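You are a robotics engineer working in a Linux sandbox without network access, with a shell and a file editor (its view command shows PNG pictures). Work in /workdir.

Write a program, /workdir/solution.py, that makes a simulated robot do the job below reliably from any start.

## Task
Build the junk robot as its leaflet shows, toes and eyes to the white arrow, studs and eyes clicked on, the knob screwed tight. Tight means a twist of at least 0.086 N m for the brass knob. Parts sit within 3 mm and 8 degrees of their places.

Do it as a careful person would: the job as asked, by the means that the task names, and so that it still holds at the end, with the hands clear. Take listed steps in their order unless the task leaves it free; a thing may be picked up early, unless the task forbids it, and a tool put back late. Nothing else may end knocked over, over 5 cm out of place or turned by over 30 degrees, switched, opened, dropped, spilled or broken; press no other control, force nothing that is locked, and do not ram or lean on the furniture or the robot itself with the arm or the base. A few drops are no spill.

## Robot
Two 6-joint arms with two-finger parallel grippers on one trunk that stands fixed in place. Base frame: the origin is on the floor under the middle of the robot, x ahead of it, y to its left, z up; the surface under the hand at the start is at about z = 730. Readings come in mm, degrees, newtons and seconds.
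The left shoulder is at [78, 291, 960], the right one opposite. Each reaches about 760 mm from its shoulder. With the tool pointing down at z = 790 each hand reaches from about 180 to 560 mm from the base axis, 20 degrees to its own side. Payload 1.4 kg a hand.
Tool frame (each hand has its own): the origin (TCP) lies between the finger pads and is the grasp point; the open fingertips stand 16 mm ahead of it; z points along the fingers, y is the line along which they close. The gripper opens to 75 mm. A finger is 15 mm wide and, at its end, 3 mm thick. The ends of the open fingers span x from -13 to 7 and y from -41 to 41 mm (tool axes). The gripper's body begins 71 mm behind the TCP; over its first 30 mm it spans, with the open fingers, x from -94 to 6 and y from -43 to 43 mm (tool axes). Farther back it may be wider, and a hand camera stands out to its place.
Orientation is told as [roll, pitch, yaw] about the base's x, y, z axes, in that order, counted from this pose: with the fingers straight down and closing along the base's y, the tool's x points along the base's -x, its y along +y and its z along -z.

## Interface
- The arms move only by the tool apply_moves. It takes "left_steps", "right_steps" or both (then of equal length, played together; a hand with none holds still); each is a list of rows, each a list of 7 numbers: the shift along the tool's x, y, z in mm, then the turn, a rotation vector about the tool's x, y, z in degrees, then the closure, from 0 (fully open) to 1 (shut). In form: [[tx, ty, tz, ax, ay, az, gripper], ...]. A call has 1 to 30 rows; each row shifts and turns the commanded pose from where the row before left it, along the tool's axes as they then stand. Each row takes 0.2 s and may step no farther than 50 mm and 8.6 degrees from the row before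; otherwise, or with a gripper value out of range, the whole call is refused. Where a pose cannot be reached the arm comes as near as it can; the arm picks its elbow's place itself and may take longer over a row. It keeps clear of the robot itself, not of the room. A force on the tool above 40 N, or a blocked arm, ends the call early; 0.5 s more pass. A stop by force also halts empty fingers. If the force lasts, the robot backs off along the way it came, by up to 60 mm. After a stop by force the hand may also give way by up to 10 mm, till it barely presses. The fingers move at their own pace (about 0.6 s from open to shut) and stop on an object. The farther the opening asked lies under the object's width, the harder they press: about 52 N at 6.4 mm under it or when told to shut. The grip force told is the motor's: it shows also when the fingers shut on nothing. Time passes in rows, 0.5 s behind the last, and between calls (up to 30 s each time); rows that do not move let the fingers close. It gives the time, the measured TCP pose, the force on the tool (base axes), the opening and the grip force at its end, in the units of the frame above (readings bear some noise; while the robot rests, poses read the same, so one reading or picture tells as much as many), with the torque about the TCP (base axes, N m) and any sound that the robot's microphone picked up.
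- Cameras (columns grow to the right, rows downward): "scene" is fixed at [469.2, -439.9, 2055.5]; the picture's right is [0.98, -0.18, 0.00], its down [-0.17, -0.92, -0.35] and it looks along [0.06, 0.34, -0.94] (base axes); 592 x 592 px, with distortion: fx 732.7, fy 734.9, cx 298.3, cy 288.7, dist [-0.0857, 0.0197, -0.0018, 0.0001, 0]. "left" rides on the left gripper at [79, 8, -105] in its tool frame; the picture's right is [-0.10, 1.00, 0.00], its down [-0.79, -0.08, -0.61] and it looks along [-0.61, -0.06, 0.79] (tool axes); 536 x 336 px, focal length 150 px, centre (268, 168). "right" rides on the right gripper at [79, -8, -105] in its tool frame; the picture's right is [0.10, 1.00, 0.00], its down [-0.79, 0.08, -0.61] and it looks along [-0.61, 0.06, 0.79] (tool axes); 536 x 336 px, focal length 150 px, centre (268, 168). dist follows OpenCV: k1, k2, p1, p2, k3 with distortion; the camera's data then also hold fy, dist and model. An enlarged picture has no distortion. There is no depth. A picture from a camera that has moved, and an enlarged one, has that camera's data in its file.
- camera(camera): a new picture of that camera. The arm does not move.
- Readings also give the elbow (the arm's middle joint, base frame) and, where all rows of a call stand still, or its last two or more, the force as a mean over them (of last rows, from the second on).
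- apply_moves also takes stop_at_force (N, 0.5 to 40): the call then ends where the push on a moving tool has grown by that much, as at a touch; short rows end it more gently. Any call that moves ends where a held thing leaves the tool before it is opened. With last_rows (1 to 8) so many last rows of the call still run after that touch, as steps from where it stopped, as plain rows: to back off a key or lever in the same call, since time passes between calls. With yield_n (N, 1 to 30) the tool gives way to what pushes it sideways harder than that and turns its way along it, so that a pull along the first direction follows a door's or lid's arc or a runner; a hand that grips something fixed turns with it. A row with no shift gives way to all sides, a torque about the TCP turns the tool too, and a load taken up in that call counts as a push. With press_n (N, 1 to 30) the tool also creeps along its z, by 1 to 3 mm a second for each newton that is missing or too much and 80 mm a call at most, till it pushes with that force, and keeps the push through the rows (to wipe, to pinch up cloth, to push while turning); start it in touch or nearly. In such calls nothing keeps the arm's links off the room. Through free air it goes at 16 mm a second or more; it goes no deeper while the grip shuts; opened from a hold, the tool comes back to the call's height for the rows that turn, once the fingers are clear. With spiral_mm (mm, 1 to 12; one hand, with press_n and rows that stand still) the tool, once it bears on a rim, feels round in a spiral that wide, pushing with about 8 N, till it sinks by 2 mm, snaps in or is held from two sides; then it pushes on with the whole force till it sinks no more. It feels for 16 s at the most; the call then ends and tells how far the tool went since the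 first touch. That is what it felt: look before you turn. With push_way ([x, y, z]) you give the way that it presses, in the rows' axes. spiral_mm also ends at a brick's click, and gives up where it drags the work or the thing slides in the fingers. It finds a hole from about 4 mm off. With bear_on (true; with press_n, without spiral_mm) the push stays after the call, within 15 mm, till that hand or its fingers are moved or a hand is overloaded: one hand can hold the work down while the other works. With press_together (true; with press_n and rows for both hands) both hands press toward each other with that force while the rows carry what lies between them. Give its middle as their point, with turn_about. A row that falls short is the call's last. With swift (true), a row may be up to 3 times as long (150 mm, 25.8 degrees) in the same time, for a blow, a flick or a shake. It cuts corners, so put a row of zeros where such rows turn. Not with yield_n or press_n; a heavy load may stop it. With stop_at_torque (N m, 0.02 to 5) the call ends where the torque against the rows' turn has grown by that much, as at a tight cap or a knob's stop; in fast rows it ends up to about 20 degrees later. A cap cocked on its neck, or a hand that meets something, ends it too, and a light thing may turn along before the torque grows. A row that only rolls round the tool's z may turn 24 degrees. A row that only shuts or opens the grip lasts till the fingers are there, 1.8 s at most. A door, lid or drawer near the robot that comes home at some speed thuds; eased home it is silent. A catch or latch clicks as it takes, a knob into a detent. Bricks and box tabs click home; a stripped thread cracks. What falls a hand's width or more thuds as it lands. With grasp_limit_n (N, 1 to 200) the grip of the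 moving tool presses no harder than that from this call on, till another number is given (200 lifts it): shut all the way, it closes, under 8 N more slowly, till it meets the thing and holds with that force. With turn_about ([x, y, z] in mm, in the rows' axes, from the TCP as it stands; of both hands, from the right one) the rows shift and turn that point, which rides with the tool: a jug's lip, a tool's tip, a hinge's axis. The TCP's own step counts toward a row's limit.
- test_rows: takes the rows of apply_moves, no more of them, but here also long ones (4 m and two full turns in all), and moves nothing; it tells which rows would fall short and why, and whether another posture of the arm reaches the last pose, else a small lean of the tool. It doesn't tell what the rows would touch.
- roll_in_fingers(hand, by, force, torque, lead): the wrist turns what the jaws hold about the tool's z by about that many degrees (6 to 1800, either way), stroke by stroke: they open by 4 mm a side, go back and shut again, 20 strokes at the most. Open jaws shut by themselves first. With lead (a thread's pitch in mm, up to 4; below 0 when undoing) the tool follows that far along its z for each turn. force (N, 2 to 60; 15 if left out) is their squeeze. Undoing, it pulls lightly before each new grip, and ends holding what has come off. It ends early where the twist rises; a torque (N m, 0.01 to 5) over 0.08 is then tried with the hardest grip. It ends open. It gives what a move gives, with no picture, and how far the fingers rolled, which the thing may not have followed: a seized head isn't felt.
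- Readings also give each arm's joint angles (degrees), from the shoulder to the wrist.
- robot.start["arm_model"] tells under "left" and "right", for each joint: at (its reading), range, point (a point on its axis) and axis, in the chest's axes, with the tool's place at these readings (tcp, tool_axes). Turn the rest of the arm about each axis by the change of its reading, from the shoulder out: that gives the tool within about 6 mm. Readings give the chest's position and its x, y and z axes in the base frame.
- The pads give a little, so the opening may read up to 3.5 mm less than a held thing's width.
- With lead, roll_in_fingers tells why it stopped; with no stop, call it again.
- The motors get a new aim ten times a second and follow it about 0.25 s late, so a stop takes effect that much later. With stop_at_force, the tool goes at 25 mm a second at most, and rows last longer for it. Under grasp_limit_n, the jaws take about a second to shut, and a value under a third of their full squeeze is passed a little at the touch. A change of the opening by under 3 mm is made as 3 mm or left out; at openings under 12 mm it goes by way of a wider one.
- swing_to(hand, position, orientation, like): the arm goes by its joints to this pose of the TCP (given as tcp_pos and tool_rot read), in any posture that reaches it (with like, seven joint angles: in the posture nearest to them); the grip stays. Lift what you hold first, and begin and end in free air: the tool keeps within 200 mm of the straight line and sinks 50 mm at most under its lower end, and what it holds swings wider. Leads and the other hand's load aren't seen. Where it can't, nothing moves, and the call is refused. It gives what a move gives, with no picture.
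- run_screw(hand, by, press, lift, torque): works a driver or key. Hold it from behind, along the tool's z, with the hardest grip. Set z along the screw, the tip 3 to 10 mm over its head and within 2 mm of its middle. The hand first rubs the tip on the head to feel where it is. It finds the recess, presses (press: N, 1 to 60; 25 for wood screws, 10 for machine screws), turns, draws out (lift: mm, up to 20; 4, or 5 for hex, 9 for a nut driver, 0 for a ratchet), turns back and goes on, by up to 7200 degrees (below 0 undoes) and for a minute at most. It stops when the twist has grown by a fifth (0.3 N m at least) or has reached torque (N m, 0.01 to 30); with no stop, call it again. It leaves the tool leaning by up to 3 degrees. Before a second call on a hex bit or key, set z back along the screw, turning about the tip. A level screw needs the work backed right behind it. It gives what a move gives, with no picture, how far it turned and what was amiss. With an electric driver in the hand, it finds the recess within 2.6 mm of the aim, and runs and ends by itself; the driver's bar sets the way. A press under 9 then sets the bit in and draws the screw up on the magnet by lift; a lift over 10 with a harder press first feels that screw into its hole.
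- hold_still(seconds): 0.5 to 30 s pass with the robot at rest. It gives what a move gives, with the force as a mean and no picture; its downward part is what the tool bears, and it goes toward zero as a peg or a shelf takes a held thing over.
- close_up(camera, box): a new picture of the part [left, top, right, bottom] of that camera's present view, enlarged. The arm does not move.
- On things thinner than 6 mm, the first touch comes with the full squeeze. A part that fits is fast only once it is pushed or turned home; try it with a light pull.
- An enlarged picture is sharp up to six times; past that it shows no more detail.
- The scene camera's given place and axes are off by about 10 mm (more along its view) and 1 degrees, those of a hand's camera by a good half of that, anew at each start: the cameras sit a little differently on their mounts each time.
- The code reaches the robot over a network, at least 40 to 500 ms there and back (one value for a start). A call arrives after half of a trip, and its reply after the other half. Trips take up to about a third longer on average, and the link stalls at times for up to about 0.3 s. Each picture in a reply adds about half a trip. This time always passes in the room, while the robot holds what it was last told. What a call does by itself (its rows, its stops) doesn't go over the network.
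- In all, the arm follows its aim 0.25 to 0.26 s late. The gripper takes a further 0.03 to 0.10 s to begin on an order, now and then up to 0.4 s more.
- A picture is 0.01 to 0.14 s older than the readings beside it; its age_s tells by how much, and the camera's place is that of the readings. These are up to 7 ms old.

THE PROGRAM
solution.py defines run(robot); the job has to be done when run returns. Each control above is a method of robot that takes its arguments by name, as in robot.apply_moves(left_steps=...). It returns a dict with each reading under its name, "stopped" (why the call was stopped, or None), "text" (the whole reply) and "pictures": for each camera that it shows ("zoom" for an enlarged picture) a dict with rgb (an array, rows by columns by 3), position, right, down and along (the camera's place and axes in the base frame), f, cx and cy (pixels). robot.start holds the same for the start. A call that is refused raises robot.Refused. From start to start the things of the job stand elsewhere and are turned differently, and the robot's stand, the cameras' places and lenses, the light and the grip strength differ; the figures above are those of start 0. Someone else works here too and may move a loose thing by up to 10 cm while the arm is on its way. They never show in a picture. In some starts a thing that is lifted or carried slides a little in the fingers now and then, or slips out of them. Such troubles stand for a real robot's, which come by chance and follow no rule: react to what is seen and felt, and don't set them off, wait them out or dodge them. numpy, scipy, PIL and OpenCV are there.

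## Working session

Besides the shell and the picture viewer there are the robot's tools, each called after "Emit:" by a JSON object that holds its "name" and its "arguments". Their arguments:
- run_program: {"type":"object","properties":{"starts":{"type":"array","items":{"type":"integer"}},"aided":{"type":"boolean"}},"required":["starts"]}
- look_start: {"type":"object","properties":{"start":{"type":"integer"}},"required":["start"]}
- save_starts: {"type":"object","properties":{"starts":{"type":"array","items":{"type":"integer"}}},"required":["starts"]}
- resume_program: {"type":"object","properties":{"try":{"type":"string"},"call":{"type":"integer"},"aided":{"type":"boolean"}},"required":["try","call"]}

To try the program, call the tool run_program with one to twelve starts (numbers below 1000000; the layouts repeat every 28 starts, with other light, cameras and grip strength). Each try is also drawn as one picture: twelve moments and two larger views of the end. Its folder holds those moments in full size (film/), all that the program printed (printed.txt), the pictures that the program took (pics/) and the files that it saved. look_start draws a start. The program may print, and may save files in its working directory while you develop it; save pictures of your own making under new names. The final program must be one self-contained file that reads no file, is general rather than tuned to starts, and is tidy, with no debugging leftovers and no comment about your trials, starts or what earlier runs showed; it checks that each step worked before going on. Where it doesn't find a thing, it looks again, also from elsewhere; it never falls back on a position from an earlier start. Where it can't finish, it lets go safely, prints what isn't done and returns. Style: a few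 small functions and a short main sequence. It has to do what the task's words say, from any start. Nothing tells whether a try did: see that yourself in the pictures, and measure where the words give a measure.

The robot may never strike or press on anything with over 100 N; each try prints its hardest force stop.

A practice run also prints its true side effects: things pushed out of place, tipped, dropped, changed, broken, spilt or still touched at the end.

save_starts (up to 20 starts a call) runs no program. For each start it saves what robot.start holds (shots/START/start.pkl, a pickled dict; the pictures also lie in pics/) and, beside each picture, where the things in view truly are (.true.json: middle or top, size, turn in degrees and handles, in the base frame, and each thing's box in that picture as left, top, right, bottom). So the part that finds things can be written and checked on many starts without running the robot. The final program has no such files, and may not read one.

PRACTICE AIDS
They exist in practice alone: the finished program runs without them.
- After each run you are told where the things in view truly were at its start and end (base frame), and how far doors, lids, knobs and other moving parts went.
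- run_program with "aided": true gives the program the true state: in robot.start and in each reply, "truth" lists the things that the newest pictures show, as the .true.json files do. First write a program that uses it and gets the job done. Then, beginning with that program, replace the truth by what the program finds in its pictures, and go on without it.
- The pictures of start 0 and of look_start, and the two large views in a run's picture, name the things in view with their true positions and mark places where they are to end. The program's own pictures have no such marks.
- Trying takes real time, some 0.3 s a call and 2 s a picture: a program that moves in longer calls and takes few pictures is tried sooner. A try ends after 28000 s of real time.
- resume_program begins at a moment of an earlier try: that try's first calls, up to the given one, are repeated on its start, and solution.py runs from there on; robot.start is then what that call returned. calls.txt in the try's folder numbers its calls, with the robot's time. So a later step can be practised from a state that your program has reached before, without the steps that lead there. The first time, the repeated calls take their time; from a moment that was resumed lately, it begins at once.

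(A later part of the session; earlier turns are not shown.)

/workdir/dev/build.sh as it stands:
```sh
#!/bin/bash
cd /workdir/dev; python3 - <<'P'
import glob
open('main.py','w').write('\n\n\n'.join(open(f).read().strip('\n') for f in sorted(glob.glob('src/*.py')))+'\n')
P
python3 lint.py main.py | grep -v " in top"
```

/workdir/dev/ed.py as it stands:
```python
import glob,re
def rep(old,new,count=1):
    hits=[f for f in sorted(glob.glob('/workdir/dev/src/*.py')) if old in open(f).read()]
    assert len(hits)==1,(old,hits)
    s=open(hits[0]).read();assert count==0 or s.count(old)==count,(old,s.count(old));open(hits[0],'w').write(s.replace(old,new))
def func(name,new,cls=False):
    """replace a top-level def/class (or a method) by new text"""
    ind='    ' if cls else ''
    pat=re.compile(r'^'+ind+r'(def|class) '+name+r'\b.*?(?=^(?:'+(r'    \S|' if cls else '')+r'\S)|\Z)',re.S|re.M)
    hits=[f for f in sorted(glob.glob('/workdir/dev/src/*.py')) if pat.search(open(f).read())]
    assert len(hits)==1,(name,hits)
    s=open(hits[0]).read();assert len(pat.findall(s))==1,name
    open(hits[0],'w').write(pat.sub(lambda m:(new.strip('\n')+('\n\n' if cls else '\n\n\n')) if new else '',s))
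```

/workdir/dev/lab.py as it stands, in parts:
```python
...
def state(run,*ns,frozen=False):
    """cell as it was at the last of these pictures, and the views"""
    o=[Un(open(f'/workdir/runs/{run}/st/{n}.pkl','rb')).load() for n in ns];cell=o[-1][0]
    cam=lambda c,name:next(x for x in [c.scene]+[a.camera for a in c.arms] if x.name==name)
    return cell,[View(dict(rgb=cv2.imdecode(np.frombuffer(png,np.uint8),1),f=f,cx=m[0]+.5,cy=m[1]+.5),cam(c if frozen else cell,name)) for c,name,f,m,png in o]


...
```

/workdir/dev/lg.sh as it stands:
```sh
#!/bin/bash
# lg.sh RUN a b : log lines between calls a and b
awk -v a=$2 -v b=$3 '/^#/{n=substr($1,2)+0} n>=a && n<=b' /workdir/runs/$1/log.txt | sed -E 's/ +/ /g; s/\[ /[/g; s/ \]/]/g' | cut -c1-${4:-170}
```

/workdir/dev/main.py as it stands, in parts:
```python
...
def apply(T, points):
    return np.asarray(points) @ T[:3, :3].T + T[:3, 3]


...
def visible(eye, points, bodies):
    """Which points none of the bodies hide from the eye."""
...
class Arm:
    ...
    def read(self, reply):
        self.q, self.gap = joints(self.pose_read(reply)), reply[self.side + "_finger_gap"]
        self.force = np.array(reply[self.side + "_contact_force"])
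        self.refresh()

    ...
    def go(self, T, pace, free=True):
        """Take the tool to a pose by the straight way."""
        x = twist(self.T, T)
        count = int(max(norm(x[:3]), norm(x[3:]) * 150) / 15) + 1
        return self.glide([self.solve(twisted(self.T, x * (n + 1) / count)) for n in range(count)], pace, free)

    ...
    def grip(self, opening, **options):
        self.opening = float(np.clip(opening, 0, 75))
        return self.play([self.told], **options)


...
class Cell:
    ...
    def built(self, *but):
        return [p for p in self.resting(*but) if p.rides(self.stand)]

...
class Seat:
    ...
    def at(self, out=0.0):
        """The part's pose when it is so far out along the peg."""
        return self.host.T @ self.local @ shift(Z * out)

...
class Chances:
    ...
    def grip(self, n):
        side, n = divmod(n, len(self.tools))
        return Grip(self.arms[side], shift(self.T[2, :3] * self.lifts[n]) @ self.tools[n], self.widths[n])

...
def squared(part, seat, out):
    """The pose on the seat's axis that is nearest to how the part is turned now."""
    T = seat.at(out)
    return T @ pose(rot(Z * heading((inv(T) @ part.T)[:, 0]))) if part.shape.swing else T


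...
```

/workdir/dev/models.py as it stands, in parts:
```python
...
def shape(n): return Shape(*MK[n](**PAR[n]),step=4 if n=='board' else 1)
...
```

```bash
cd /workdir/dev; cat src/9a_plan.py
```

```text
# ---------------------------------------------------------------- choosing grips

FRONT = rot(X * np.pi / 2)


class Seat:
    """Where a part belongs: on which host, at what pose there, and how far its peg stands out from that."""

    def __init__(self, kind, host, place, peg, R=EYE):
        self.kind, self.host, self.local, self.peg = kind, host, pose(R, place), peg
        self.level, self.part, self.fast, self.pressed, self.play = R[2, 2] < 0.5, None, False, False, 4.5 * DEG
        self.turns = [(pose(rot(Z * spin * DEG)) @ about(kind.centre, Y * flip), 0 if kind.plain else abs(spin) / 140)
                      for spin in range(-kind.swing, kind.swing + 1, 15) for flip in (0, np.pi)[:1 + kind.ends_alike]]

    def at(self, out=0.0):
        """The part's pose when it is so far out along the peg."""
        return self.host.T @ self.local @ shift(Z * out)

    def from_tip(self, part):
        """Where a part's hole is, seen from the tip of the peg."""
        return apply(inv(self.at(self.peg)), part.T[:3, 3])


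class Grip:
    """One way for an arm to take a part: the tool's pose in the part's frame, and the width there."""

    def __init__(self, arm, local, width):
        self.arm, self.local, self.width = arm, local, width


def tool_on(point, bearing, lean):
    """The tool's pose, in a part's frame, for taking it at a point."""
    R = rot(Z * (bearing + 90) * DEG) @ rot(-Y * lean * DEG) @ DOWN
    return pose(R, point - R @ [3 * -R[2, 0] - 0.5, 0, 11 if point[2] < 15 else 6])


@cache
def catalogue(kind):
    """All grips on a kind of part: tool poses, widths, and a number shared by those that differ only by its symmetry."""
    def closes_freely(T):
        return clearance(fingers(T, width + 1) + [Body(HAND, T)], part, 1) > 0 and clearance(fingers(T, width + 8), part, 3) > 2.2

    entries, part = [], [Body(kind, np.eye(4))]
    for point, width, bearings, *tilt in kind.grips:
        tilt = about(np.array(point), Y * sum(tilt) * DEG)
        for bearing in [0] if bearings is ALL_ROUND else np.r_[bearings, np.add(bearings, 180)]:
            for lean in np.arange(-180, 180, 7.5):
                tools = (tilt @ shift(Z * up) @ tool_on(point, bearing, lean) for up in np.arange(0, 4, 0.7))
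                tool = next(filter(closes_freely, tools), None)
                spins = () if tool is None else np.arange(0, 360, 15) * DEG if bearings is ALL_ROUND else [0]
                entries += [(pose(rot(Z * spin)) @ tool, width, len(entries) + n * (not kind.plain))
                            for n, spin in enumerate(spins)]
    return [np.array(column) for column in zip(*entries)]


class Chances:
    """What each grip of the catalogue costs each arm on a part that lies at T, leaving aside what is around it."""

    def __init__(self, cell, kind, T):
        self.arms, self.T, (self.tools, self.widths, _) = cell.arms, T, catalogue(kind)
        upward = T[2] @ self.tools
        i = np.flatnonzero((abs(upward[:, 1]) < 0.55) & (upward[:, 2] < -0.45))
        tools, spans = T @ self.tools[i], np.ones((len(i), 1, 3))
        spans[:, 0, 1] = self.widths[i] / 2 + 7
        tips = box((-7, 6), (-1, 1), (16,)) * spans @ tools[:, :3, :3].swapaxes(1, 2) + tools[:, None, :3, 3]
        self.lifts, self.costs = np.zeros(len(upward)), np.full((2, len(upward)), np.inf, np.float32)
        self.lifts[i] = lifts = (ground(cell, tips) + 1.8 - tips[..., 2]).max(1, initial=0)
        tools[:, 2, 3] += lifts
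        for costs, arm in zip(self.costs, cell.arms):
            costs[i] = (0.7 * arm.strain(tools) + 0.3 * arm.strain(shift(Z * 25) @ tools)
                        + 1.2 * (1 + tools[:, 2, 2]) + abs(tools[:, 2, 1]) + np.where(lifts < 5, 0.1 * lifts, np.inf))
        self.costs = (self.costs + 0.3 * (self.widths != self.widths[0])).ravel()

    def grip(self, n):
        side, n = divmod(n, len(self.tools))
        return Grip(self.arms[side], shift(self.T[2, :3] * self.lifts[n]) @ self.tools[n], self.widths[n])

    def ranked(self):
        return [(self.costs[n], self.grip(n)) for n in np.argsort(self.costs)[:np.isfinite(self.costs).sum()]]


def room(cell, grip, T, part, spare):
    """The clearance of an arm that has a part at T between its fingers, with spare mm of opening."""
    bodies = grip.arm.bodies(grip.arm.solve(T @ grip.local), grip.width + spare, False)
    return clearance(bodies, cell.obstacles(grip.arm, part), 9)


def crowding(cell, grip, T, part):
    """How unwelcome a grip is for what lies around it."""
    gaps = []
    for height in (0, 8, 25):
        gaps.append(room(cell, grip, shift(Z * height) @ T, part, 12))
        if gaps[-1] < len(gaps):
            return np.inf
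    return 0.15 * (9 - gaps[1])


def seat_costs(arm, tools, seat):
    """What it costs an arm to seat a part with each of its turns and each of these grips, leaving aside what is around."""
    turns, extra = map(np.array, zip(*seat.turns))
    tip, tools = seat.at(seat.peg + 12), turns[:, None] @ tools
    slant = np.arcsin(unit(tip[:3, 3] - arm.shoulder) @ tip[:3, 2])
    strains = arm.strain(tip @ tools.reshape(-1, 4, 4)).reshape(tools.shape[:2])
    return strains + 2 * (1 + tools[..., 2, 2]) ** 2 + 4 * slant ** 2 + extra[:, None] + norm(tools[..., :2, 3]) ** 2 / 1000


def mountings(cell, grip, part, seat, slack=0.0):
    """The cheapest way to seat a part held so: cost, the part's turn on the seat, and how far out it is let go."""
    best, costs = (np.inf, None, None), seat_costs(grip.arm, grip.local, seat)[:, 0]
    fall = np.clip(seat.peg - 20, 0, 40)
    costs += seat.kind is SHOE and grip.width > 40  # held by its ends, a shoe turns as it is let go
    for n in np.argsort(costs):
        if costs[n] >= min(best[0], 5):
            break
        turn, reached, least = seat.turns[n][0], np.inf, np.inf
        for out in [*np.linspace(seat.peg + 12, 6, int(seat.peg / 15) + 2), 0]:
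            T = seat.at(out) @ turn
            needed = 3 if out and fall else 0.5 - slack * (out == 0)
            if leeway(grip.arm.solve(T @ grip.local)) < 0 or (gap := room(cell, grip, T, part, 6)) < needed:
                break
            reached, least = out, min(least, gap) if out else least
        cost = costs[n] + (reached / 30 if fall else 3 * np.exp(-least / 2.5))
        if reached <= fall and cost < best[0]:
            best = cost, turn, reached
    return best


def awkwardness(cell, part, T):
    """How bad a place is for a part: far from both shoulders, close to the trunk or close to other things."""
    body = Body(part.shape, T)
    far = min(norm((body.centre - arm.shoulder)[:2]) for arm in cell.arms)
    cramped = 30 - clearance([body], cell.resting(part), 30) + 0.4 * max(0, 150 - norm((body.centre - cell.stand.centre)[:2]))
    return max(far - 520, 0) / 30 + max(310 - body.centre[0], 0) / 20 + cramped / 15 + on_edge(cell, body)


def free_places(cell, part, rests=None, most=250):
    """Poses in which a part could be laid on the board, clear of the others; upright, unless other rests are given."""
    kind, places, others = part.shape, [], cell.resting(part)
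    rests = rests or [EYE, DOWN][:1 + kind.ends_alike]
    for _ in range(10 * most):
        R = rot(Z * RANDOM.uniform(0, 2 * np.pi)) @ rests[RANDOM.integers(len(rests))]
        spot = apply(cell.board.T, [*RANDOM.uniform(-1, 1, 2) * (BOARD.pieces[0].half[:2] - min(kind.radius, 45) - 8), 0])
        T = pose(R, spot - R @ kind.centre * [1, 1, 0] - Z * (kind.corners @ R[2]).min())
        if norm((spot - cell.stand.centre)[:2]) > 110 and clearance([Body(kind, T)], others) > 14:
            places.append(T)
        if len(places) == most:
            break
    return places


def cheapest_chain(steps, finish):
    """The cheapest (place, grip) pairs that lead from place 0 to a finish: take, lay down, take, and so on."""
    levels = [finish]
    for _ in range(2 * (len(steps) > 1)):
        levels.append((steps[1:] + (steps[1:] + levels[-1]).min(1)[:, None]).min(0) + 0.8)
    hops = np.argmin([(steps[0] + level).min() for level in levels])
    chain = [(0, np.argmin(steps[0] + levels[hops]))]
    for level in levels[:hops][::-1]:
        place = 1 + np.argmin(steps[1:, chain[-1][1]] + (steps[1:] + level).min(1))
        chain += [(place, chain[-1][1]), (place, np.argmin(steps[place] + level))]
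    return chain


def way_to_seat(cell, part, seat, places):
    """The cost of bringing a part to its seat, the first grip, and where that lays it down (None: on the seat)."""
    chances, (tools, _, sorts) = [Chances(cell, part.shape, T) for T in [part.T] + places], catalogue(part.shape)
    steps, sorts = np.float32([c.costs for c in chances]), np.r_[sorts, sorts + len(sorts)]
    finish = np.float32([seat_costs(arm, tools, seat).min(0) for arm in cell.arms]).ravel()
    best, checked = (9.0, None, None), set()

    def cost():
        return sum(steps[pair] for pair in chain) + 0.4 * (len(chain) - 1) + finish[last]

    for attempt in range(400):
        chain = cheapest_chain(steps, finish)
        last = chain[-1][1]
        if cost() > best[0] - 0.1 - 0.005 * attempt:
            break
        for place, n in set(chain) - checked:
            extra = crowding(cell, chances[place].grip(n), chances[place].T, part)
            steps[place, n] += extra
            steps[place] += min(extra, 0.1) * (place > 0)
        if sorts[last] not in checked:
            finish[sorts == sorts[last]] = mountings(cell, chances[chain[-1][0]].grip(last), part, seat)[0]
        checked |= {*chain, sorts[last]}
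        if cost() < best[0]:
            best = cost(), chances[0].grip(chain[0][1]), chances[chain[1][0]].T if len(chain) > 1 else None
    return best


def way_to_right(cell, part):
    """The cost, the grip and the place for laying a toppled part down as upright as may be; from there it settles by itself."""
    kind, tilt = part.shape, part.shape.tilt(part.T)
    turns = [rot(axis * by * DEG) for axis in (Y, X)[:2 - kind.plain] for by in range(-180, 180, 15)]
    rests = [R for R in turns if 55 * DEG < tilt - kind.tilt(R) < 125 * DEG] + [EYE] * int(tilt < 1)
    places = free_places(cell, part, rests, 700)
    here, there = Chances(cell, kind, part.T), [Chances(cell, kind, T) for T in places]
    costs = here.costs + [c.costs + 2.5 * kind.tilt(c.T) + awkwardness(cell, part, c.T) / 2 for c in there]
    at_start = cache(lambda n: crowding(cell, here.grip(n), part.T, part))
    for place, n in zip(*np.unravel_index(np.argsort(costs, axis=None)[:min(np.isfinite(costs).sum(), 20000)], costs.shape)):
        if at_start(n) < np.inf and crowding(cell, here.grip(n), shift(Z) @ places[place], part) < np.inf:
            return 3 + kind.tilt(places[place]), here.grip(n), places[place]
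    return 9.0, None, None


def next_move(cell, seat):
    """Which part to take, by which grip (None: it has to be brought near first), and where to lay it for a new grip."""
    loose = [part for part in cell.loose(seat.kind) if part.sure]
    if not loose:
        raise Trouble(f"no {seat.kind.name} is in sight")
    plans = [(*way_to_seat(cell, part, seat, []), part) for part in loose]
    for part in loose * int(min(plan[0] - min(plan[3].regrips, 3) for plan in plans) > 2.2):
        plans.append((*way_to_seat(cell, part, seat, free_places(cell, part)), part))
    for part in loose:
        if seat.kind.tilt(part.T) > 50 * DEG and min(plan[0] for plan in plans) > 3.5 + 0.1 * part.regrips:
            plans.append((*way_to_right(cell, part), part))
            places = free_places(cell, part, [EYE, part.T[:3, :3], part.T[:3, :3]], 400)
            plans.append((*way_to_seat(cell, part, seat, places), part))
    _, grip, T, part = min(plans, key=lambda plan: (plan[0], awkwardness(cell, plan[3], plan[3].T)))
    log("  plan", _)
    return part, grip, T


def way_aside(cell, part, holds, rests=None):
    """The best of these grips (with their costs) for laying a part down in easy reach, and where; or None twice."""
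    places = np.array(free_places(cell, part, rests))
    bad = np.array([awkwardness(cell, part, T) + max(T[0, 3] + 60 - cell.stand.T[0, 3], 0) / 150 for T in places])
    bad += angle(places[:, :3, 0], cell.stand.T[:3, 0]) / 2 * (part.shape is HEAD)
    bad += 9 * (norm(places[:, :3, 3] - part.T[:3, 3]) < 80) * (not part.carrier)
    costs = np.array([cost + bad + grip.arm.strain(places @ grip.local) for cost, grip in holds])
    for n in np.argsort(costs, axis=None)[:min(np.isfinite(costs).sum(), 300)]:
        grip, T = holds[n // len(places)][1], places[n % len(places)]
        if crowding(cell, grip, shift(Z * 2 * bool(part.carrier)) @ T, part) < 0.8:
            return grip, T
    return None, None


def free_grips(cell, part, most):
    """Some grips, with their costs, that take a part where it lies."""
    found = []
    for cost, grip in Chances(cell, part.shape, part.T).ranked():
        cost += crowding(cell, grip, part.T, part) if len(found) < most else np.inf
        found += [(cost, grip)] * int(cost < np.inf)
    return found


def vain_pulls(cell, part):
    """The pulls that were tried on a part where it still lies."""
    return [pull for place, pull in cell.drags if norm(place - part.centre) < 14]


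def good_pulls(cell, part):
    """Shifts that would slide a part to a better place, with their costs. On the table it may snag on the board's edge."""
    def snag(body):
        return on_table * max(8 - beyond_board(cell, apply(body.T, body.shape.cloud)).min(), 0) / 5

    on_table = part.centre[2] - part.shape.centre[2] < cell.board.T[2, 3] - 8
    now, pulls, others = awkwardness(cell, part, part.T) + snag(part), [], cell.resting(part)
    gap, level = clearance([part], others, 3), ground(cell, apply(part.T, part.shape.corners)).max()
    for _ in range(500):
        pull = rot(Z * RANDOM.uniform(0, 2 * np.pi)) @ X * RANDOM.uniform(20, 130)
        way = [Body(part.shape, shift(step) @ part.T) for step in np.linspace(pull / 8, pull, 8)]
        levels = ground(cell, np.array([body.centre for body in way]))
        cost = awkwardness(cell, part, way[-1].T) + snag(way[-1]) + norm(pull) / 150 + (levels.min() < level)
        if cost < now - 0.1 and levels.max() <= level and beyond_board(cell, way[-1].centre) < 45:
            cost += sum(0.7 * np.exp(-(angle(pull, vain) / 0.4) ** 2) for vain in vain_pulls(cell, part))
            pulls.append((cost + 2 * max(map(snag, way)) + 2 * (clearance(way, others, 3) < gap - 1), pull))
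    return pulls


def fingertips_at(arm, point, lean, roll):
    """A pose, drawn at random, in which the fingertips are at a point; they lean by so many degrees and roll by up to so many."""
    corners, (aside, share) = box((-6.5, 5.5), (0,), (16,)), RANDOM.uniform(-1, 1, 2)
    R = rot(Z * (heading(point - arm.shoulder) + 0.5 * aside)) @ rot(-Y * lean * DEG) @ DOWN @ rot(Z * share * roll * DEG)
    return pose(R, point - R @ corners[np.argmin(corners @ R[2])])


def tip_room(cell, arm, T, gap, part):
    """The clearance of an arm whose fingers are at T, apart from the part that they touch."""
    q = arm.solve(T)
    return clearance(arm.bodies(q, gap), cell.obstacles(arm, part), 10) if leeway(q) > DEG else 0


def rake_gap(part):
    """The opening at which both fingers catch a part; they pass on either side of a spring arm's coil."""
    return (0.6 if part.shape is LIMB else 0.4) * part.shape.grips[0][1]


def bites(part, T, way):
    """How deep the edge of each finger would get into a part that stood still while they go from T along a way."""
    edges = apply(T, [[[5, s * (rake_gap(part) / 2 + 1), z] for z in (16, 12, 8)] for s in (1, -1)])
    points = apply(inv(part.T), edges[:, None] + np.arange(3, 19, 2)[:, None, None] * way).reshape(-1, 3)
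    return -np.min([piece.distance(points) for piece in part.shape.pieces], 0).reshape(2, -1).min(1)


def crown(part, point):
    """The top of a part over one of its points."""
    skin, point = apply(part.T, part.shape.skin[:, :3]), apply(part.T, point)
    return np.r_[point[:2], skin[norm((skin - point)[:, :2]) < 8, 2].max()]


def touches(cell, tops, count):
    """Ways, drawn at random, to have the fingertips at one of these points, leaning as its distance asks: arm, pose, point."""
    for arm in cell.arms * count:
        top = tops[RANDOM.integers(len(tops))]
        lean = np.interp(norm((top - arm.shoulder)[:2]), [380, 730], [0, 64]) + RANDOM.uniform(-10, 10)
        yield arm, fingertips_at(arm, top, lean, 75), top


def rakes(cell, part, pulls):
    """Ways to hook the fingers' edges over a part's far rim and pull: cost, arm, tool pose, shift, opening, force."""
    gap, trials = rake_gap(part), []
    for arm, T, top in touches(cell, [crown(part, grip[0]) - Z for grip in part.shape.grips], 500):
        T = T @ shift(Z * RANDOM.uniform(4, 16))
        way, depths = unit(T[:3, 0] * [1, 1, 0]), top[2] - apply(T, [[6, s * gap / 2, 16] for s in (1, -1)])[:, 2]
        if depths.min() < 0.5 or leeway(arm.solve(T)) < 0 or tip_room(cell, arm, shift(Z * 2) @ T, gap, part) < 1:
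            continue
        behind = (shift(-way * by) @ T for by in np.arange(6, 60, 1.5))
        T = next((P for P in behind if clearance(fingers(P, gap), [part], 3) > 1.5), None)
        if T is not None and all(tip_room(cell, arm, shift(Z * up) @ T, gap, part) > 1 + up / 8 for up in (0, 22)):
            extra = arm.strain(T) - bites(part, T, way).clip(0, 5).sum() / 8 + abs(T[2, 1])
            trials += [(cost + extra + arm.strain(shift(pull) @ T) + 3 * angle(way, pull), arm, T, pull)
                       for cost, pull in pulls if angle(way, pull) < 25 * DEG]
    return [(cost - depths.clip(0, 5).sum() / 6, arm, T, pull, gap, 0)
            for cost, arm, T, pull in sorted(trials, key=lambda t: t[0])[:3000]
            if (depths := bites(part, T, unit(pull))).max() > 1.5]


def presses(cell, part, pulls):
    """Ways to pin a part's leading end under a fingertip and pull: cost, arm, tool pose, shift, opening, force."""
    def stays_level(top, pull):
        path = top + np.linspace(0, pull, 8)[:, None] + box((-6, 6), (-6, 6), (0,))
        return (ground(cell, path[1:]) == ground(cell, top)).all() and (top - part.centre) @ unit(pull) > -8

    tops, trials = [crown(part, point) for point, width, *_ in part.shape.grips if width > 10], []
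    pulls = {id(top): [(cost, pull) for cost, pull in pulls if norm(pull) < 65 and stays_level(top, pull)] for top in tops}
    for arm, T, top in touches(cell, tops, 1200):
        T = T @ shift(Y * np.clip(11 * T[2, 1], -3.8, 3.8))
        if pulls[id(top)] and all(tip_room(cell, arm, shift(Z * up) @ T, 2, part) > 1 + up / 8 for up in (0, 22)):
            costs, shifts = map(np.array, zip(*pulls[id(top)]))
            costs = costs + arm.strain(T) + arm.strain(np.array([shift(pull) for pull in shifts]) @ T)
            trials += [(costs[n], arm, shift(-2 * unit(shifts[n])) @ T, shifts[n], 2, 8) for n in np.argsort(costs)[:15]]
    return [trial for trial in trials if trial[0] < np.inf]


def best_drag(cell, part):
    """The arm, tool pose, shift, opening and downward force by which the fingertips drag a part to a better place; or None."""
    press_first = (part.shape is LIMB) == (len(vain_pulls(cell, part)) % 4 < 3)
    for ways in ((presses, rakes) if press_first else (rakes, rakes, presses)) * 2:
        for _, arm, T, pull, gap, force in sorted(ways(cell, part, good_pulls(cell, part)), key=lambda t: t[0]):
            if all(tip_room(cell, arm, shift(step) @ T, gap, part) > 0.5 for step in np.linspace(pull, pull / 6, 6)):
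                return arm, T, pull, gap, force
    return None


def handy_grips(cell, kind):
    """The usual grips on a kind of part that can take it somewhere on the bare board."""
    spots = RANDOM.uniform(-1, 1, (150, 3)) * [220, 135, 0]
    chances = [Chances(cell, kind, cell.board.T @ pose(rot(Z * RANDOM.uniform(0, 2 * np.pi)), spot)) for spot in spots]
    costs, (_, widths, sorts), grips = np.array([c.costs for c in chances]), catalogue(kind), {}
    for n in np.argsort(costs.min(0))[:(costs.min(0) < 1.2).sum()]:
        place, sort = chances[costs[:, n].argmin()], (n // len(sorts), sorts[n % len(sorts)])
        grip = place.grip(n)
        if sort not in grips and grip.width == widths[0]:
            if clearance(grip.arm.hand(place.T @ grip.local, grip.width), cell.fixed, 1) >= 1:
                grips[sort] = grip
    return list(grips.values())


def drawn_in(cell):
    """The pull that brings a far stand nearer to the arms, as far as there is room; it stays within 40 mm of its first place."""
    inward = min(((arm.shoulder - cell.site) * [1, 1, 0] for arm in cell.arms), key=norm)
    pull = cell.site + unit(inward) * np.clip(norm(inward) - 440, 0, 40) - cell.stand.T[:3, 3]
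    for share in (1, 0.6, 0.3) * int(norm(pull) > 12):
        body = Body(STAND, shift(share * pull) @ cell.stand.T)
        if clearance([body], cell.loose()) > 8 and beyond_board(cell, body.centre) < max(beyond_board(cell, cell.site), -65):
            return share * pull * [1, 1, 0]
    return 0 * X


def best_turn(cell, seat):
    """By how much to turn the stand so that an arm works well at a seat."""
    stand, start, best = cell.stand, cell.stand.T, (np.inf, 0)
    grips, senses, pull = handy_grips(cell, seat.kind), {-1, 0, 1}, drawn_in(cell)
    for turn in sorted(np.arange(-260, 270, 10) * DEG, key=abs):
        stand.T, bother = shift(pull * (turn != 0)) @ start @ pose(rot(Z * turn)), 0.4 * (turn != 0) + 0.25 * abs(turn)
        if bother + 0.4 > best[0] or turn and len(free_grips(cell, stand, 2)) < 2:
            senses.discard(np.sign(turn))
        if np.sign(turn) in senses:
            grips.sort(key=lambda grip: seat_costs(grip.arm, grip.local, seat).min())
            costs = sorted(min(mountings(cell, grip, None, seat)[0], 4) for grip in grips[:12])
            best = min(best, (bother + np.mean(costs[:4]), turn))
    stand.T = start
    log("  best turn", best[0], best[1] / DEG)
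    return best[1]


def free_turn(cell, grip, part, wanted, pull):
    """How much of a wanted turn about its own axis a grip can give a part, after a pull."""
    start, reached, (spare, least) = part.T, 0, (12, 1) if part.shape is SHOE else (14, 2.5)
    for turn in [None] * any(pull) + [*np.linspace(0, wanted, int(abs(wanted) / (8 * DEG)) + 2)]:
        part.T = start if turn is None else shift(pull) @ start @ pose(rot(Z * turn))
        if leeway(grip.arm.solve(part.T @ grip.local)) < 3 * DEG or room(cell, grip, part.T, part, spare) < least:
            break
        reached = turn
    part.T = start
    return reached or 0


def turning_grip(cell, part, wanted, pull=0 * X):
    """The grip that turns a part most of the wanted way, if there is any, and how far that is."""
    trials = [(cost + 3 * abs(wanted - turn) + norm(apply(grip.local, 6 * Z)[:2]) / 50, grip, turn)
              for cost, grip in Chances(cell, part.shape, part.T).ranked()
              if (turn := free_turn(cell, grip, part, wanted, pull))]
    return min(trials, key=lambda t: t[0], default=(0, None, 0))[1:]


def viewpoint(cell, arm, point, across, screens, work, steep=False):
    """The worth of the best posture for seeing a point square to a direction, from above if steep; and that posture."""
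    spots, obstacles = point + 7 * np.vstack([EYE, -EYE, 0 * X]), cell.obstacles(arm) + work
    best = -np.inf, None
    for n in range(4000):
        if n > 300 and best[0] > 0.95 + 0.4 * steep * (2 * any(across) - 1) - n / 2500:
            break
        bearing = heading(point - arm.shoulder) + RANDOM.uniform(-1.2, 1.2)
        aside, distance = rot(Z * bearing) @ Y * RANDOM.uniform(-0.4, 0.4), RANDOM.uniform(150, 300 + 160 * (n > 600))
        q = aiming(arm, point + aside * distance, distance, bearing, *RANDOM.uniform([-10, 5], [95, 35]) * DEG) if n else arm.q
        if n > 200 and n % 3 == 0 and best[1] is not None:
            q = best[1] + RANDOM.normal(0, [4, 5, 5, 7, 9, 20]) * DEG
        camera = arm.tool(q) @ arm.mount
        if n and leeway(q) < 0 or min(arm.tool(q)[2, 3], camera[2, 3]) < BOARD_LEVEL + (65 if n else 55):
            continue
        sight = point - camera[:3, 3]
        worth = min(np.sin(angle(sight, across)), 0.85) + steep * min(-unit(sight)[2], 0.85) - norm(sight) / 400
        worth -= 0.2 + 0.15 * arm.strain(arm.tool(q)) if n else 0
        if worth + 1 > best[0] and angle(sight, camera[:3, 2]) < 40 * DEG:
            worth += visible(camera[:3, 3], spots, screens + arm.bodies(q)).mean()
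            if worth > best[0] and clearance(arm.bodies(q), obstacles, 20) >= (20 if n else 13):
                best = worth, q
    return best


def watch(cell, worker, postures, point):
    """Bring the other arm's camera to see, from another side, a point that an arm works at."""
    own = point - (worker.tool(postures[0]) @ worker.mount)[:3, 3]
    work, screens = [b for q in postures for b in worker.whole(q)], cell.resting() + worker.bodies(postures[0], laden=False)
    for _ in range(3):
        q = viewpoint(cell, cell.other(worker), point, own, screens, work)[1]
        if q is not None:
            with suppress(Blocked):
                return move(cell, cell.other(worker), q)
    raise Blocked("no place from which to watch")
```

```bash
cd /workdir/dev; bash lg.sh 042_start228 1180 1452 | grep -v -E "sees|trim|marks|tried" | cut -c1-130; bash lg.sh 042_start236 1245 1380 | grep -v -E "sees|trim|marks|tried" | cut -c1-130
```

```text
#1192 SOUND heard: snap
#1192 pinch right 0.47 45.4
#1194 == ckpt clock 2401 cpu 259 real 3175
#1194 ==== seat 15 eye
#1196 plan 3.89
#1196 take eye right lean -90.0 [234.46 91.51 739.31]
#1211 gap 17.8 19 [0.3 1.1 -0.4]
#1213 hold 0.53 [-1.64 0.27 1.6 -0.08 0.73 -0.06]
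#1217 hold 0.61 [0.24 -0.02 -0.4 0.13 0.16 -0.14]
#1218 laid [1.26 1.02 1.16 0.03 -0.56 -0.07] [0.8 0.5 0.8]
#1240 examined eye 0.49 [458.54 -42.43 750.46] [-0.16 0.18 -1.24]
#1240 plan 2.95
#1240 take eye right lean 82.5 [458.54 -42.43 750.46]
#1249 gap 17.8 19 [1.2 0.2 -0.4]
#1251 hold 0.35 [0.18 -0.26 -1.96 -0. 6.98 -0.53]
#1251 mounting 3.17 0
#1255 hold 0.51 [1.85 1.88 3.9 -0.11 -1.41 -0.28]
#1259 work 0.38 [-0.37 -2.68 14.51] [0.33 0.74 7.06] [0. -0.4 -0.6]
#1263 hold 0.32 [1.54 -2.09 -1.6 0.57 0.08 -5.61]
#1263 work 0.43 [-2.42 5.89 9.74] [-0.46 -1.03 -0.3] [-0.3 -0.1 0.]
#1268 work 0.47 [-2.66 -0.67 9.73] [-0.48 -1.08 -0.43] [-0.2 -0.4 -0.2]
#1272 hold 0.56 [0.86 0.68 0.4 0.05 1.1 0.52]
#1272 work 0.48 [-2.3 -2.63 8.68] [0.34 0.76 0.76] [-0.8 -1. 0.1]
#1277 hold 0.5 [0.36 0.87 0.1 0.07 0.33 -0.68]
#1277 work 0.56 [-1.98 -1.39 8.1] [0.31 0.71 0.09] [0.7 0.3 0.]
#1280 work 0.58 [-1.8 -1.27 7.71] [0.36 0.8 -0.47] [-0.2 0.2 0.4]
#1285 hold 0.57 [0.42 1.11 0.03 0.11 0.22 -1.14]
#1285 work 0.59 [-1.97 -1.43 8.01] [0.28 0.63 0.06] [-0.2 -0.1 -0.6]
#1290 hold 0.0 [-0. -0. -0. 0. -0. 0.]
#1290 !! Trying again: the eye has slipped
#1300 hold 0.17 [-3.46 -4.86 -0.35 0.48 -3.48 -5.13]
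#1301 laid [1.27 0.8 -0.25 0.14 0. -0.13] [0.4 0. 0.1]
#1322 examined eye 0.49 [315.85 71.47 752.92] [4.23 -4.74 0.88]
#1322 plan 3.59
#1322 take eye right lean 75.0 [315.85 71.47 752.92]
#1336 gap 17.8 19 [-0.6 0.1 -0.3]
#1338 hold 0.4 [-0.36 0.85 1.95 0.08 -0.01 -0.04]
#1338 mounting 2.88 0
#1345 hold 0.33 [-1.32 0.22 1.81 -0.61 0.08 0.36]
#1349 work 0.44 [-0.53 1.34 15.01] [-0.21 -0.44 0.42] [-0.3 -1.4 0.1]
#1360 work 0.45 [-2.24 -0.2 12.18] [-0.31 -0.62 0.23] [0.8 0.5 -0.2]
#1364 hold 0.0 [0. -0. -0. 0. 0. 0.]
#1364 !! Trying again: the eye has slipped
#1374 hold 0.33 [-2.15 0.1 3.83 0.05 0.19 -0.07]
#1375 laid [0.88 1.02 -1.95 0.33 -0.17 0.22] [-2. -1.4 -0.8]
#1396 examined eye 0.54 [406.7 -28.71 753.16] [1.49 -6.13 0.68]
#1396 plan 3.26
#1396 take eye left lean 67.5 [406.7 -28.71 753.16]
#1412 gap 17.5 19 [-0.3 0.9 -0.3]
#1414 hold 0.43 [-3.82 -2.21 6.04 -0.33 5.43 0.11]
#1418 hold 0.46 [0.48 0.05 -1.36 -0.01 1.91 0.02]
#1419 laid [-0.55 -1.54 0.7 -0.19 -0.04 -0.15] [-0.7 -0.8 -0.4]
#1440 examined eye 0.57 [464.08 -83.38 747.53] [-4.1 2.79 -2.09]
#1440 plan 1.4
#1440 take eye right lean 37.5 [464.08 -83.38 747.45]
#1449 gap 17.8 19 [0.3 -0.1 0.8]
#1451 hold 0.56 [-1.45 0.19 2.38 -0.03 -0.7 0.08]
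#1451 mounting 0.76 0
#1258 SOUND heard: snap
#1258 pinch right 0.57 45.3
#1260 == ckpt clock 2238 cpu 269 real 2891
#1260 ==== seat 15 eye
#1262 plan 3.11
#1262 take eye right lean 82.5 [345.46 -72.83 751.38]
#1276 gap 17.7 19 [-0.1 -0.6 0.5]
#1278 hold 0.45 [-0.28 -0.18 -1.32 -0.11 -0.26 -0.16]
#1278 mounting 3.02 0
#1285 hold 0.42 [1.36 0.23 8.82 -0.49 -7.02 3.11]
#1289 work 0.33 [-1.34 -1.74 9.71] [1.34 2.8 9.77] [0.3 -1.3 0.5]
#1293 hold 0.27 [-4.79 -0.35 -3.93 -0.12 10.78 -3.58]
#1293 work 0.44 [-3.48 0.86 18.47] [-1.54 -3.22 -8.7] [-0.4 0.3 0.7]
#1296 work 0.49 [-2.24 -4.74 16.19] [0.03 0.06 -0.45] [-1.4 -0.2 -0.8]
#1308 work 0.56 [-2.65 0.22 13.91] [0.11 0.24 -1.61] [-0.2 0.5 -0.8]
#1312 hold 0.0 [-0. 0. -0. -0. 0. 0.]
#1312 !! Trying again: the eye has slipped
#1321 hold 0.37 [-2.78 0.17 3.16 0.24 4.38 -0.32]
#1322 laid [1.56 0.72 -1.3 0.14 -0.12 0.13] [1.1 0.5 -0.9]
#1343 examined eye 0.56 [386.74 -82.46 751.38] [2.87 -4.32 -0.55]
#1343 plan 3.0
#1343 take eye left lean 52.5 [386.74 -82.46 751.38]
#1352 gap 17.7 19 [-1.5 0.7 0.4]
#1354 hold 0.62 [0.01 0.24 -0.08 -0.11 0.35 0.25]
#1359 hold 0.64 [-0.29 -0.81 0.41 0.15 0.25 -0.2]
#1360 laid [0.69 0.62 2.11 -0.2 -0.1 0.08] [-0.2 0.6 1.5]
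#1363 plan 1.45
#1363 take eye right lean 30.0 [434.7 -89.89 747.45]
#1376 gap 17.7 19 [-0.2 0.3 0.1]
#1378 hold 0.52 [-1.36 0.11 2.26 0.19 -0.08 -0.15]
#1378 mounting 1.04 0
```

```bash
cd /workdir/dev; cat > t_eye6.py <<'E'
from lab import *
for f in sorted(glob.glob('/workdir/runs/04[02]_start*/log.txt')):
    run=f.split('/')[-2];L=open(f).read().split('\n');on=False;o=[]
    for i,l in enumerate(L):
        if '==== seat' in l:
            si=int(l.split()[3]);on=si in (9,10,11,14,15)
        if not on or 'mounting' not in l or 'inf' in l: continue
        nx=next((m for m in L[i+1:] if '  work' in m or '!!' in m),'!!')
        if '!!' in nx: continue
        n=int(nx.split()[0][1:]);cell,vs=state(run,n);arm=next(a for a in cell.arms if a.held);seat=cell.seats[si];part=arm.held
        T=main.squared(part,seat,seat.peg-4);lens=(T@inv(part.local))[:3,3]
        spots=apply(T,part.shape.centre+7*np.vstack([EYE,-EYE]))
        s=visible(lens,spots,cell.built()).mean();s2=visible(lens,apply(T,[5*Z]),cell.built())[0]
        o.append(f"{si}:{l.split()[2]}/{s:.1f}/{int(s2)}")
    print(run[4:],' '.join(o))
E
python3 t_eye6.py
```

```text
start178 9:0.58/0.8/1 10:0.83/1.0/1 11:1.17/1.0/1 14:0.73/0.8/1 15:0.81/0.8/1
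start186 9:0.59/0.8/1 10:0.73/1.0/1 11:0.57/1.0/1 14:0.73/0.8/1 15:0.95/0.8/1
start187 9:0.68/0.8/1 10:0.54/1.0/1 11:1.13/1.0/1 14:0.67/0.8/1 15:0.88/0.8/1
start188 9:0.65/0.8/1 10:0.91/1.0/1 11:0.93/1.0/1 14:0.74/0.8/1 15:0.97/0.8/1
start190 9:0.53/0.8/1 10:1.58/1.0/1 11:1.13/1.0/1 14:0.89/0.8/1 15:1.3/0.8/1
start192 9:0.49/0.8/1 10:1.4/1.0/1 11:0.83/1.0/1 14:0.76/0.8/1 14:1.21/0.8/1 15:1.62/0.8/1
start193 9:0.7/0.8/1 10:0.62/1.0/1 11:0.92/1.0/1 14:0.94/0.8/1 15:1.0/0.8/1
start197 9:0.53/0.8/1 10:0.65/1.0/1 11:1.09/1.0/1 14:1.3/0.8/1 15:1.58/0.8/1
start200 9:0.58/0.8/1 10:1.23/1.0/1 11:0.5/1.0/1 14:2.49/0.7/1 15:2.76/0.0/0
start204 9:0.6/0.8/1 10:0.87/1.0/1 11:1.61/1.0/1 14:0.78/0.8/1 15:0.76/0.8/1
start212 9:0.69/0.8/1 10:0.45/1.0/1 11:0.82/1.0/1 14:0.81/0.8/1 15:0.83/0.8/1
start224 9:0.54/0.8/1 10:0.5/1.0/1 11:0.54/1.0/1 14:0.76/0.8/1 14:0.71/0.8/1 15:0.7/0.8/1
start226 9:0.61/0.8/1 10:0.42/1.0/1 11:3.39/1.0/1 14:0.79/0.8/1 15:0.88/0.8/1
start227 9:1.01/0.8/1 10:0.97/1.0/1 11:1.08/1.0/1 14:0.71/0.8/1 15:0.72/0.8/1
start228 9:0.58/0.8/1 10:1.37/1.0/1 11:1.82/1.0/1 14:0.91/0.8/1 15:3.17/0.0/0 15:2.88/0.0/0 15:0.76/0.8/1 15:1.18/0.8/1
start229 9:0.45/0.8/1 10:0.69/1.0/1 11:2.17/1.0/1 11:0.82/1.0/1 14:0.9/0.8/1 14:0.94/0.8/1 15:2.31/0.7/1
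start230 9:0.52/0.8/1 10:0.92/1.0/1 11:1.86/1.0/1 14:1.04/0.8/1 15:1.41/0.8/1
start231 9:0.6/0.8/1 10:1.28/1.0/1 11:0.63/1.0/1 14:0.77/0.8/1 15:0.72/0.8/1
start233 
start235 9:0.74/0.8/1 10:1.52/1.0/1 11:0.87/1.0/1 14:0.81/0.8/1 15:1.09/0.8/1
start236 9:0.57/0.8/1 10:1.14/1.0/1 11:0.42/1.0/1 14:0.92/0.8/1 15:3.02/0.0/0 15:1.04/0.8/1
start237 9:0.41/0.8/1 10:0.57/1.0/1 11:0.49/1.0/1 14:0.85/0.8/1 15:1.08/0.8/1 15:1.0/0.7/1
start264 9:0.6/0.8/1 10:1.21/1.0/1 11:0.86/1.0/1 14:0.71/0.8/1 15:0.8/0.8/1
```

```bash
cd /workdir/dev; for d in ../runs/042_start*; do echo $d $(tail -1 $d/printed.txt) $(wc -l < $d/calls.txt); done; cat > e_.py <<'E'
from ed import *
rep('''        turn, reached, least = seat.turns[n][0], np.inf, np.inf
''','''        turn, reached, least = seat.turns[n][0], np.inf, np.inf
        T = seat.at(seat.peg - 4) @ turn
        if seat.level and not visible((T @ grip.local @ grip.arm.mount)[:3, 3], apply(T, [seat.kind.centre]), cell.built()):
            continue
''')
rep('''    """The cheapest way to seat a part held so: cost, the part's turn on the seat, and how far out it is let go."""''',
'''    """The cheapest way to seat a part held so, in the hand's sight: cost, its turn on the seat, and how far out it is let go."""''')
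E
python3 e_.py; bash build.sh; cat smoke.py | head -60; cat t_mnt.py
```

```text
../runs/042_start224 done 27 cpu 300 real 5553 MB 225 1671
../runs/042_start226 done 27 cpu 327 real 5276 MB 274 1610
../runs/042_start227 done 27 cpu 370 real 6037 MB 272 1680
../runs/042_start228 done 26 cpu 594 real 7547 MB 266 2369
../runs/042_start229 done 27 cpu 475 real 5649 MB 317 1998
../runs/042_start230 done 26 cpu 616 real 8314 MB 293 2630
../runs/042_start231 done 27 cpu 368 real 5065 MB 266 1599
../runs/042_start233 done 0 cpu 394 real 3100 MB 185 2988
../runs/042_start235 done 27 cpu 513 real 7052 MB 230 1877
../runs/042_start236 done 27 cpu 414 real 5764 MB 257 1821
../runs/042_start237 done 27 cpu 394 real 6553 MB 289 1737
../runs/042_start264 done 27 cpu 377 real 5821 MB 272 1694
"""kinematic fake robot that shows the believed world: catches python errors"""
from t_plan import *
import lab
RGB={n:tuple(float(x) for x in np.clip(np.exp(np.array([c[0],0,c[1]])-(c[0]+c[1])/3+np.clip((c[3]+c[4])/2,-1.5,1))*140-12,0,255)) for n,c in COLOURS.items()}
class Sim:
    Refused=KeyError
    def __init__(s,k):
        s.cell=world(k);s.start=Fake(k).start;s.q={a.side:a.q for a in s.cell.arms};s.c=dict(s.q);s.gap=dict(left=75,right=75);s.last={}
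    def reply(s,**k):
        r=dict(heard="snap"*int(min(s.gap.values())<3 or any(46<g<47 for g in s.gap.values())),stopped=None,text='',clock=0,**k)
        for a in s.cell.arms:
            T=frames(s.q[a.side])[-1];r.update({a.side+'_tcp_pos':T[:3,3]+a.shoulder,a.side+'_tool_rot':Rotation.from_matrix(T[:3,:3]@DOWN).as_euler('xyz',degrees=True),a.side+'_finger_gap':s.gap[a.side],a.side+'_contact_force':[0,0,0],a.side+'_moment':[0,0,.2],a.side+'_grasp_force':0})
        return r
    def swing_to(s,hand,**k): s.c[hand]=s.q[hand];return s.reply()
    def hold_still(s,**k): return s.reply()
    def apply_moves(s,**k):
        for a in s.cell.arms:
            for r in k.get(a.side+'_steps',[]):
                r=np.array(r);assert norm(r[:3])<50 and norm(r[3:6])<8.6 and 0<=r[6]<=1,r
                c=s.c[a.side]=joints(frames(s.c[a.side])[-1]@pose(rot(r[3:6]*DEG),r[:3]));s.q[a.side]=np.clip(s.q[a.side],c-FRICTION,c+FRICTION);g=75*(1-r[6])
                if g<s.gap[a.side] and not a.held:
                    P=np.vstack([apply(inv(a.tool(s.q[a.side]))@p.T,p.shape.skin[:,:3]) for p in s.cell.resting()]);P=P[(abs(P[:,1])<s.gap[a.side]/2)&(P[:,2]<16)&(P[:,2]>-20)&(abs(P[:,0])<7)]
                    g=max(g,np.ptp(P[:,1]) if len(P) else 0)
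                if not a.held or g>s.gap[a.side]: s.gap[a.side]=g
        return s.reply()|({'stopped':'torque'} if k.get('stop_at_torque',0)>.11 else {})
    def close_up(s,camera,box):
        cam={'scene':s.cell.scene,'left':s.cell.arms[0].camera,'right':s.cell.arms[1].camera}[camera];z=cam.size[0]/(box[2]-box[0]);d=cam.data
        p=dict(rgb=np.full((*cam.size[::-1],3),(80,110,90),np.uint8),f=d['f']*z,cx=(d['cx']-box[0])*z,cy=(d['cy']-box[1])*z);v=View(p,cam)
        s.last.update({q:q.T for q in s.cell.parts if q.T is not None})
        paint(v,[s.cell.board],p['rgb'],RGB);paint(v,[b for b in s.cell.screens() if b is not s.cell.board]+[Body(q.shape,shift([-30,-20,0])@s.last[q]) for q in s.cell.parts if q.T is None],p['rgb'],RGB|{'any':(170,110,70)})
        return s.reply(pictures={'zoom':p})
_fit=main.fit
def fit(views,bodies,free,*a,**k):
    L=[b.local for b in free];r=_fit(views,bodies,free,*a,**k)
    if sys._getframe(1).f_code.co_name in('proposals','examine'): return r
    for b,l in zip(free,L): b.local=l
    return np.maximum(r,.9)
main.fit=fit;main.pupil_shown=main.heel_shown=lambda *a:0
_cm=main.colour_match
main.colour_match=lambda *a:_cm(*a) if sys._getframe(1).f_code.co_name in('credit','examine') else max(_cm(*a),.5)
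def fake(k):
    s=Sim(k);os.makedirs('/workdir/tmp/smoke',exist_ok=True);os.chdir('/workdir/tmp/smoke');bot=begin(s);main.snap=lambda*a:0;lab._rec=lambda x:0;main.log=lab._log
    for o in [s.cell.scene,*s.cell.arms,*[a.camera for a in s.cell.arms]]: o.robot=bot
    for a in s.cell.arms: park(s.cell,a)
    return s.cell
if __name__=='__main__':
    cell=fake(int(sys.argv[1]));seats=cell.seats;a,b=map(int,sys.argv[2:4])
    for s in seats[:a]: s.part=p=cell.loose(s.kind)[0];p.T=s.at();p.attach(s.host)
    cell.site=cell.stand.T[:3,3];cell.parts[5].sure=False;look_round(cell,[SHOE])
    _s=main.screw
    def screw(c,s): s.part.T=s.at(1);_s(c,s)
    main.screw=screw
    for s in agenda(seats)[a:b]: mount(cell,s)
    import resource;print(resource.getrusage(0).ru_maxrss//1024)
    print('smoke ok')
from t_plan import *
def why(run,n,si):
    cell,(v,)=state(run,n);arm=next(a for a in cell.arms if a.held);arm.camera.zoom=lambda *a:v
    main.snap=lambda*a:0
    seat=next(s for s in cell.seats if s.kind is arm.held.shape and not s.part)
    for tag in('before','after'):
        if tag=='after': check_hold(cell,arm)
        grip=Grip(arm,inv(arm.hold),arm.gap);part=arm.held
        grip.width=min((g[1] for g in part.shape.grips),key=lambda w:abs(w-arm.gap))
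        costs=seat_costs(arm,grip.local,seat)[:,0];o=[]
        for k in np.argsort(costs)[:3]:
            if costs[k]==np.inf: break
            Ts=[seat.at(out)@seat.turns[k][0] for out in(seat.peg+12,6,0)]
            o.append(f'c{costs[k]:.1f} lee{[round(float(leeway(arm.solve(T@grip.local))/DEG)) for T in Ts]} room{[round(float(room(cell,grip,T,part,6)),1) for T in Ts]}')
        if not o: o=['lee %.1f'%max(leeway(arm.solve(seat.at(seat.peg+12)@t@grip.local))/DEG for t,_ in seat.turns)]
        print(run,n,tag,arm.side,grip.width,grip.local[:3,3].round(1),'%.1f'%mountings(cell,grip,part,seat)[0],*o)
for r,ns in(('200',(1255,1357,1400)),('190',(1077,1111,1146)),('193',(907,944)),('187',(1365,))):
    for n in ns: why('040_start'+r,n,0)
```

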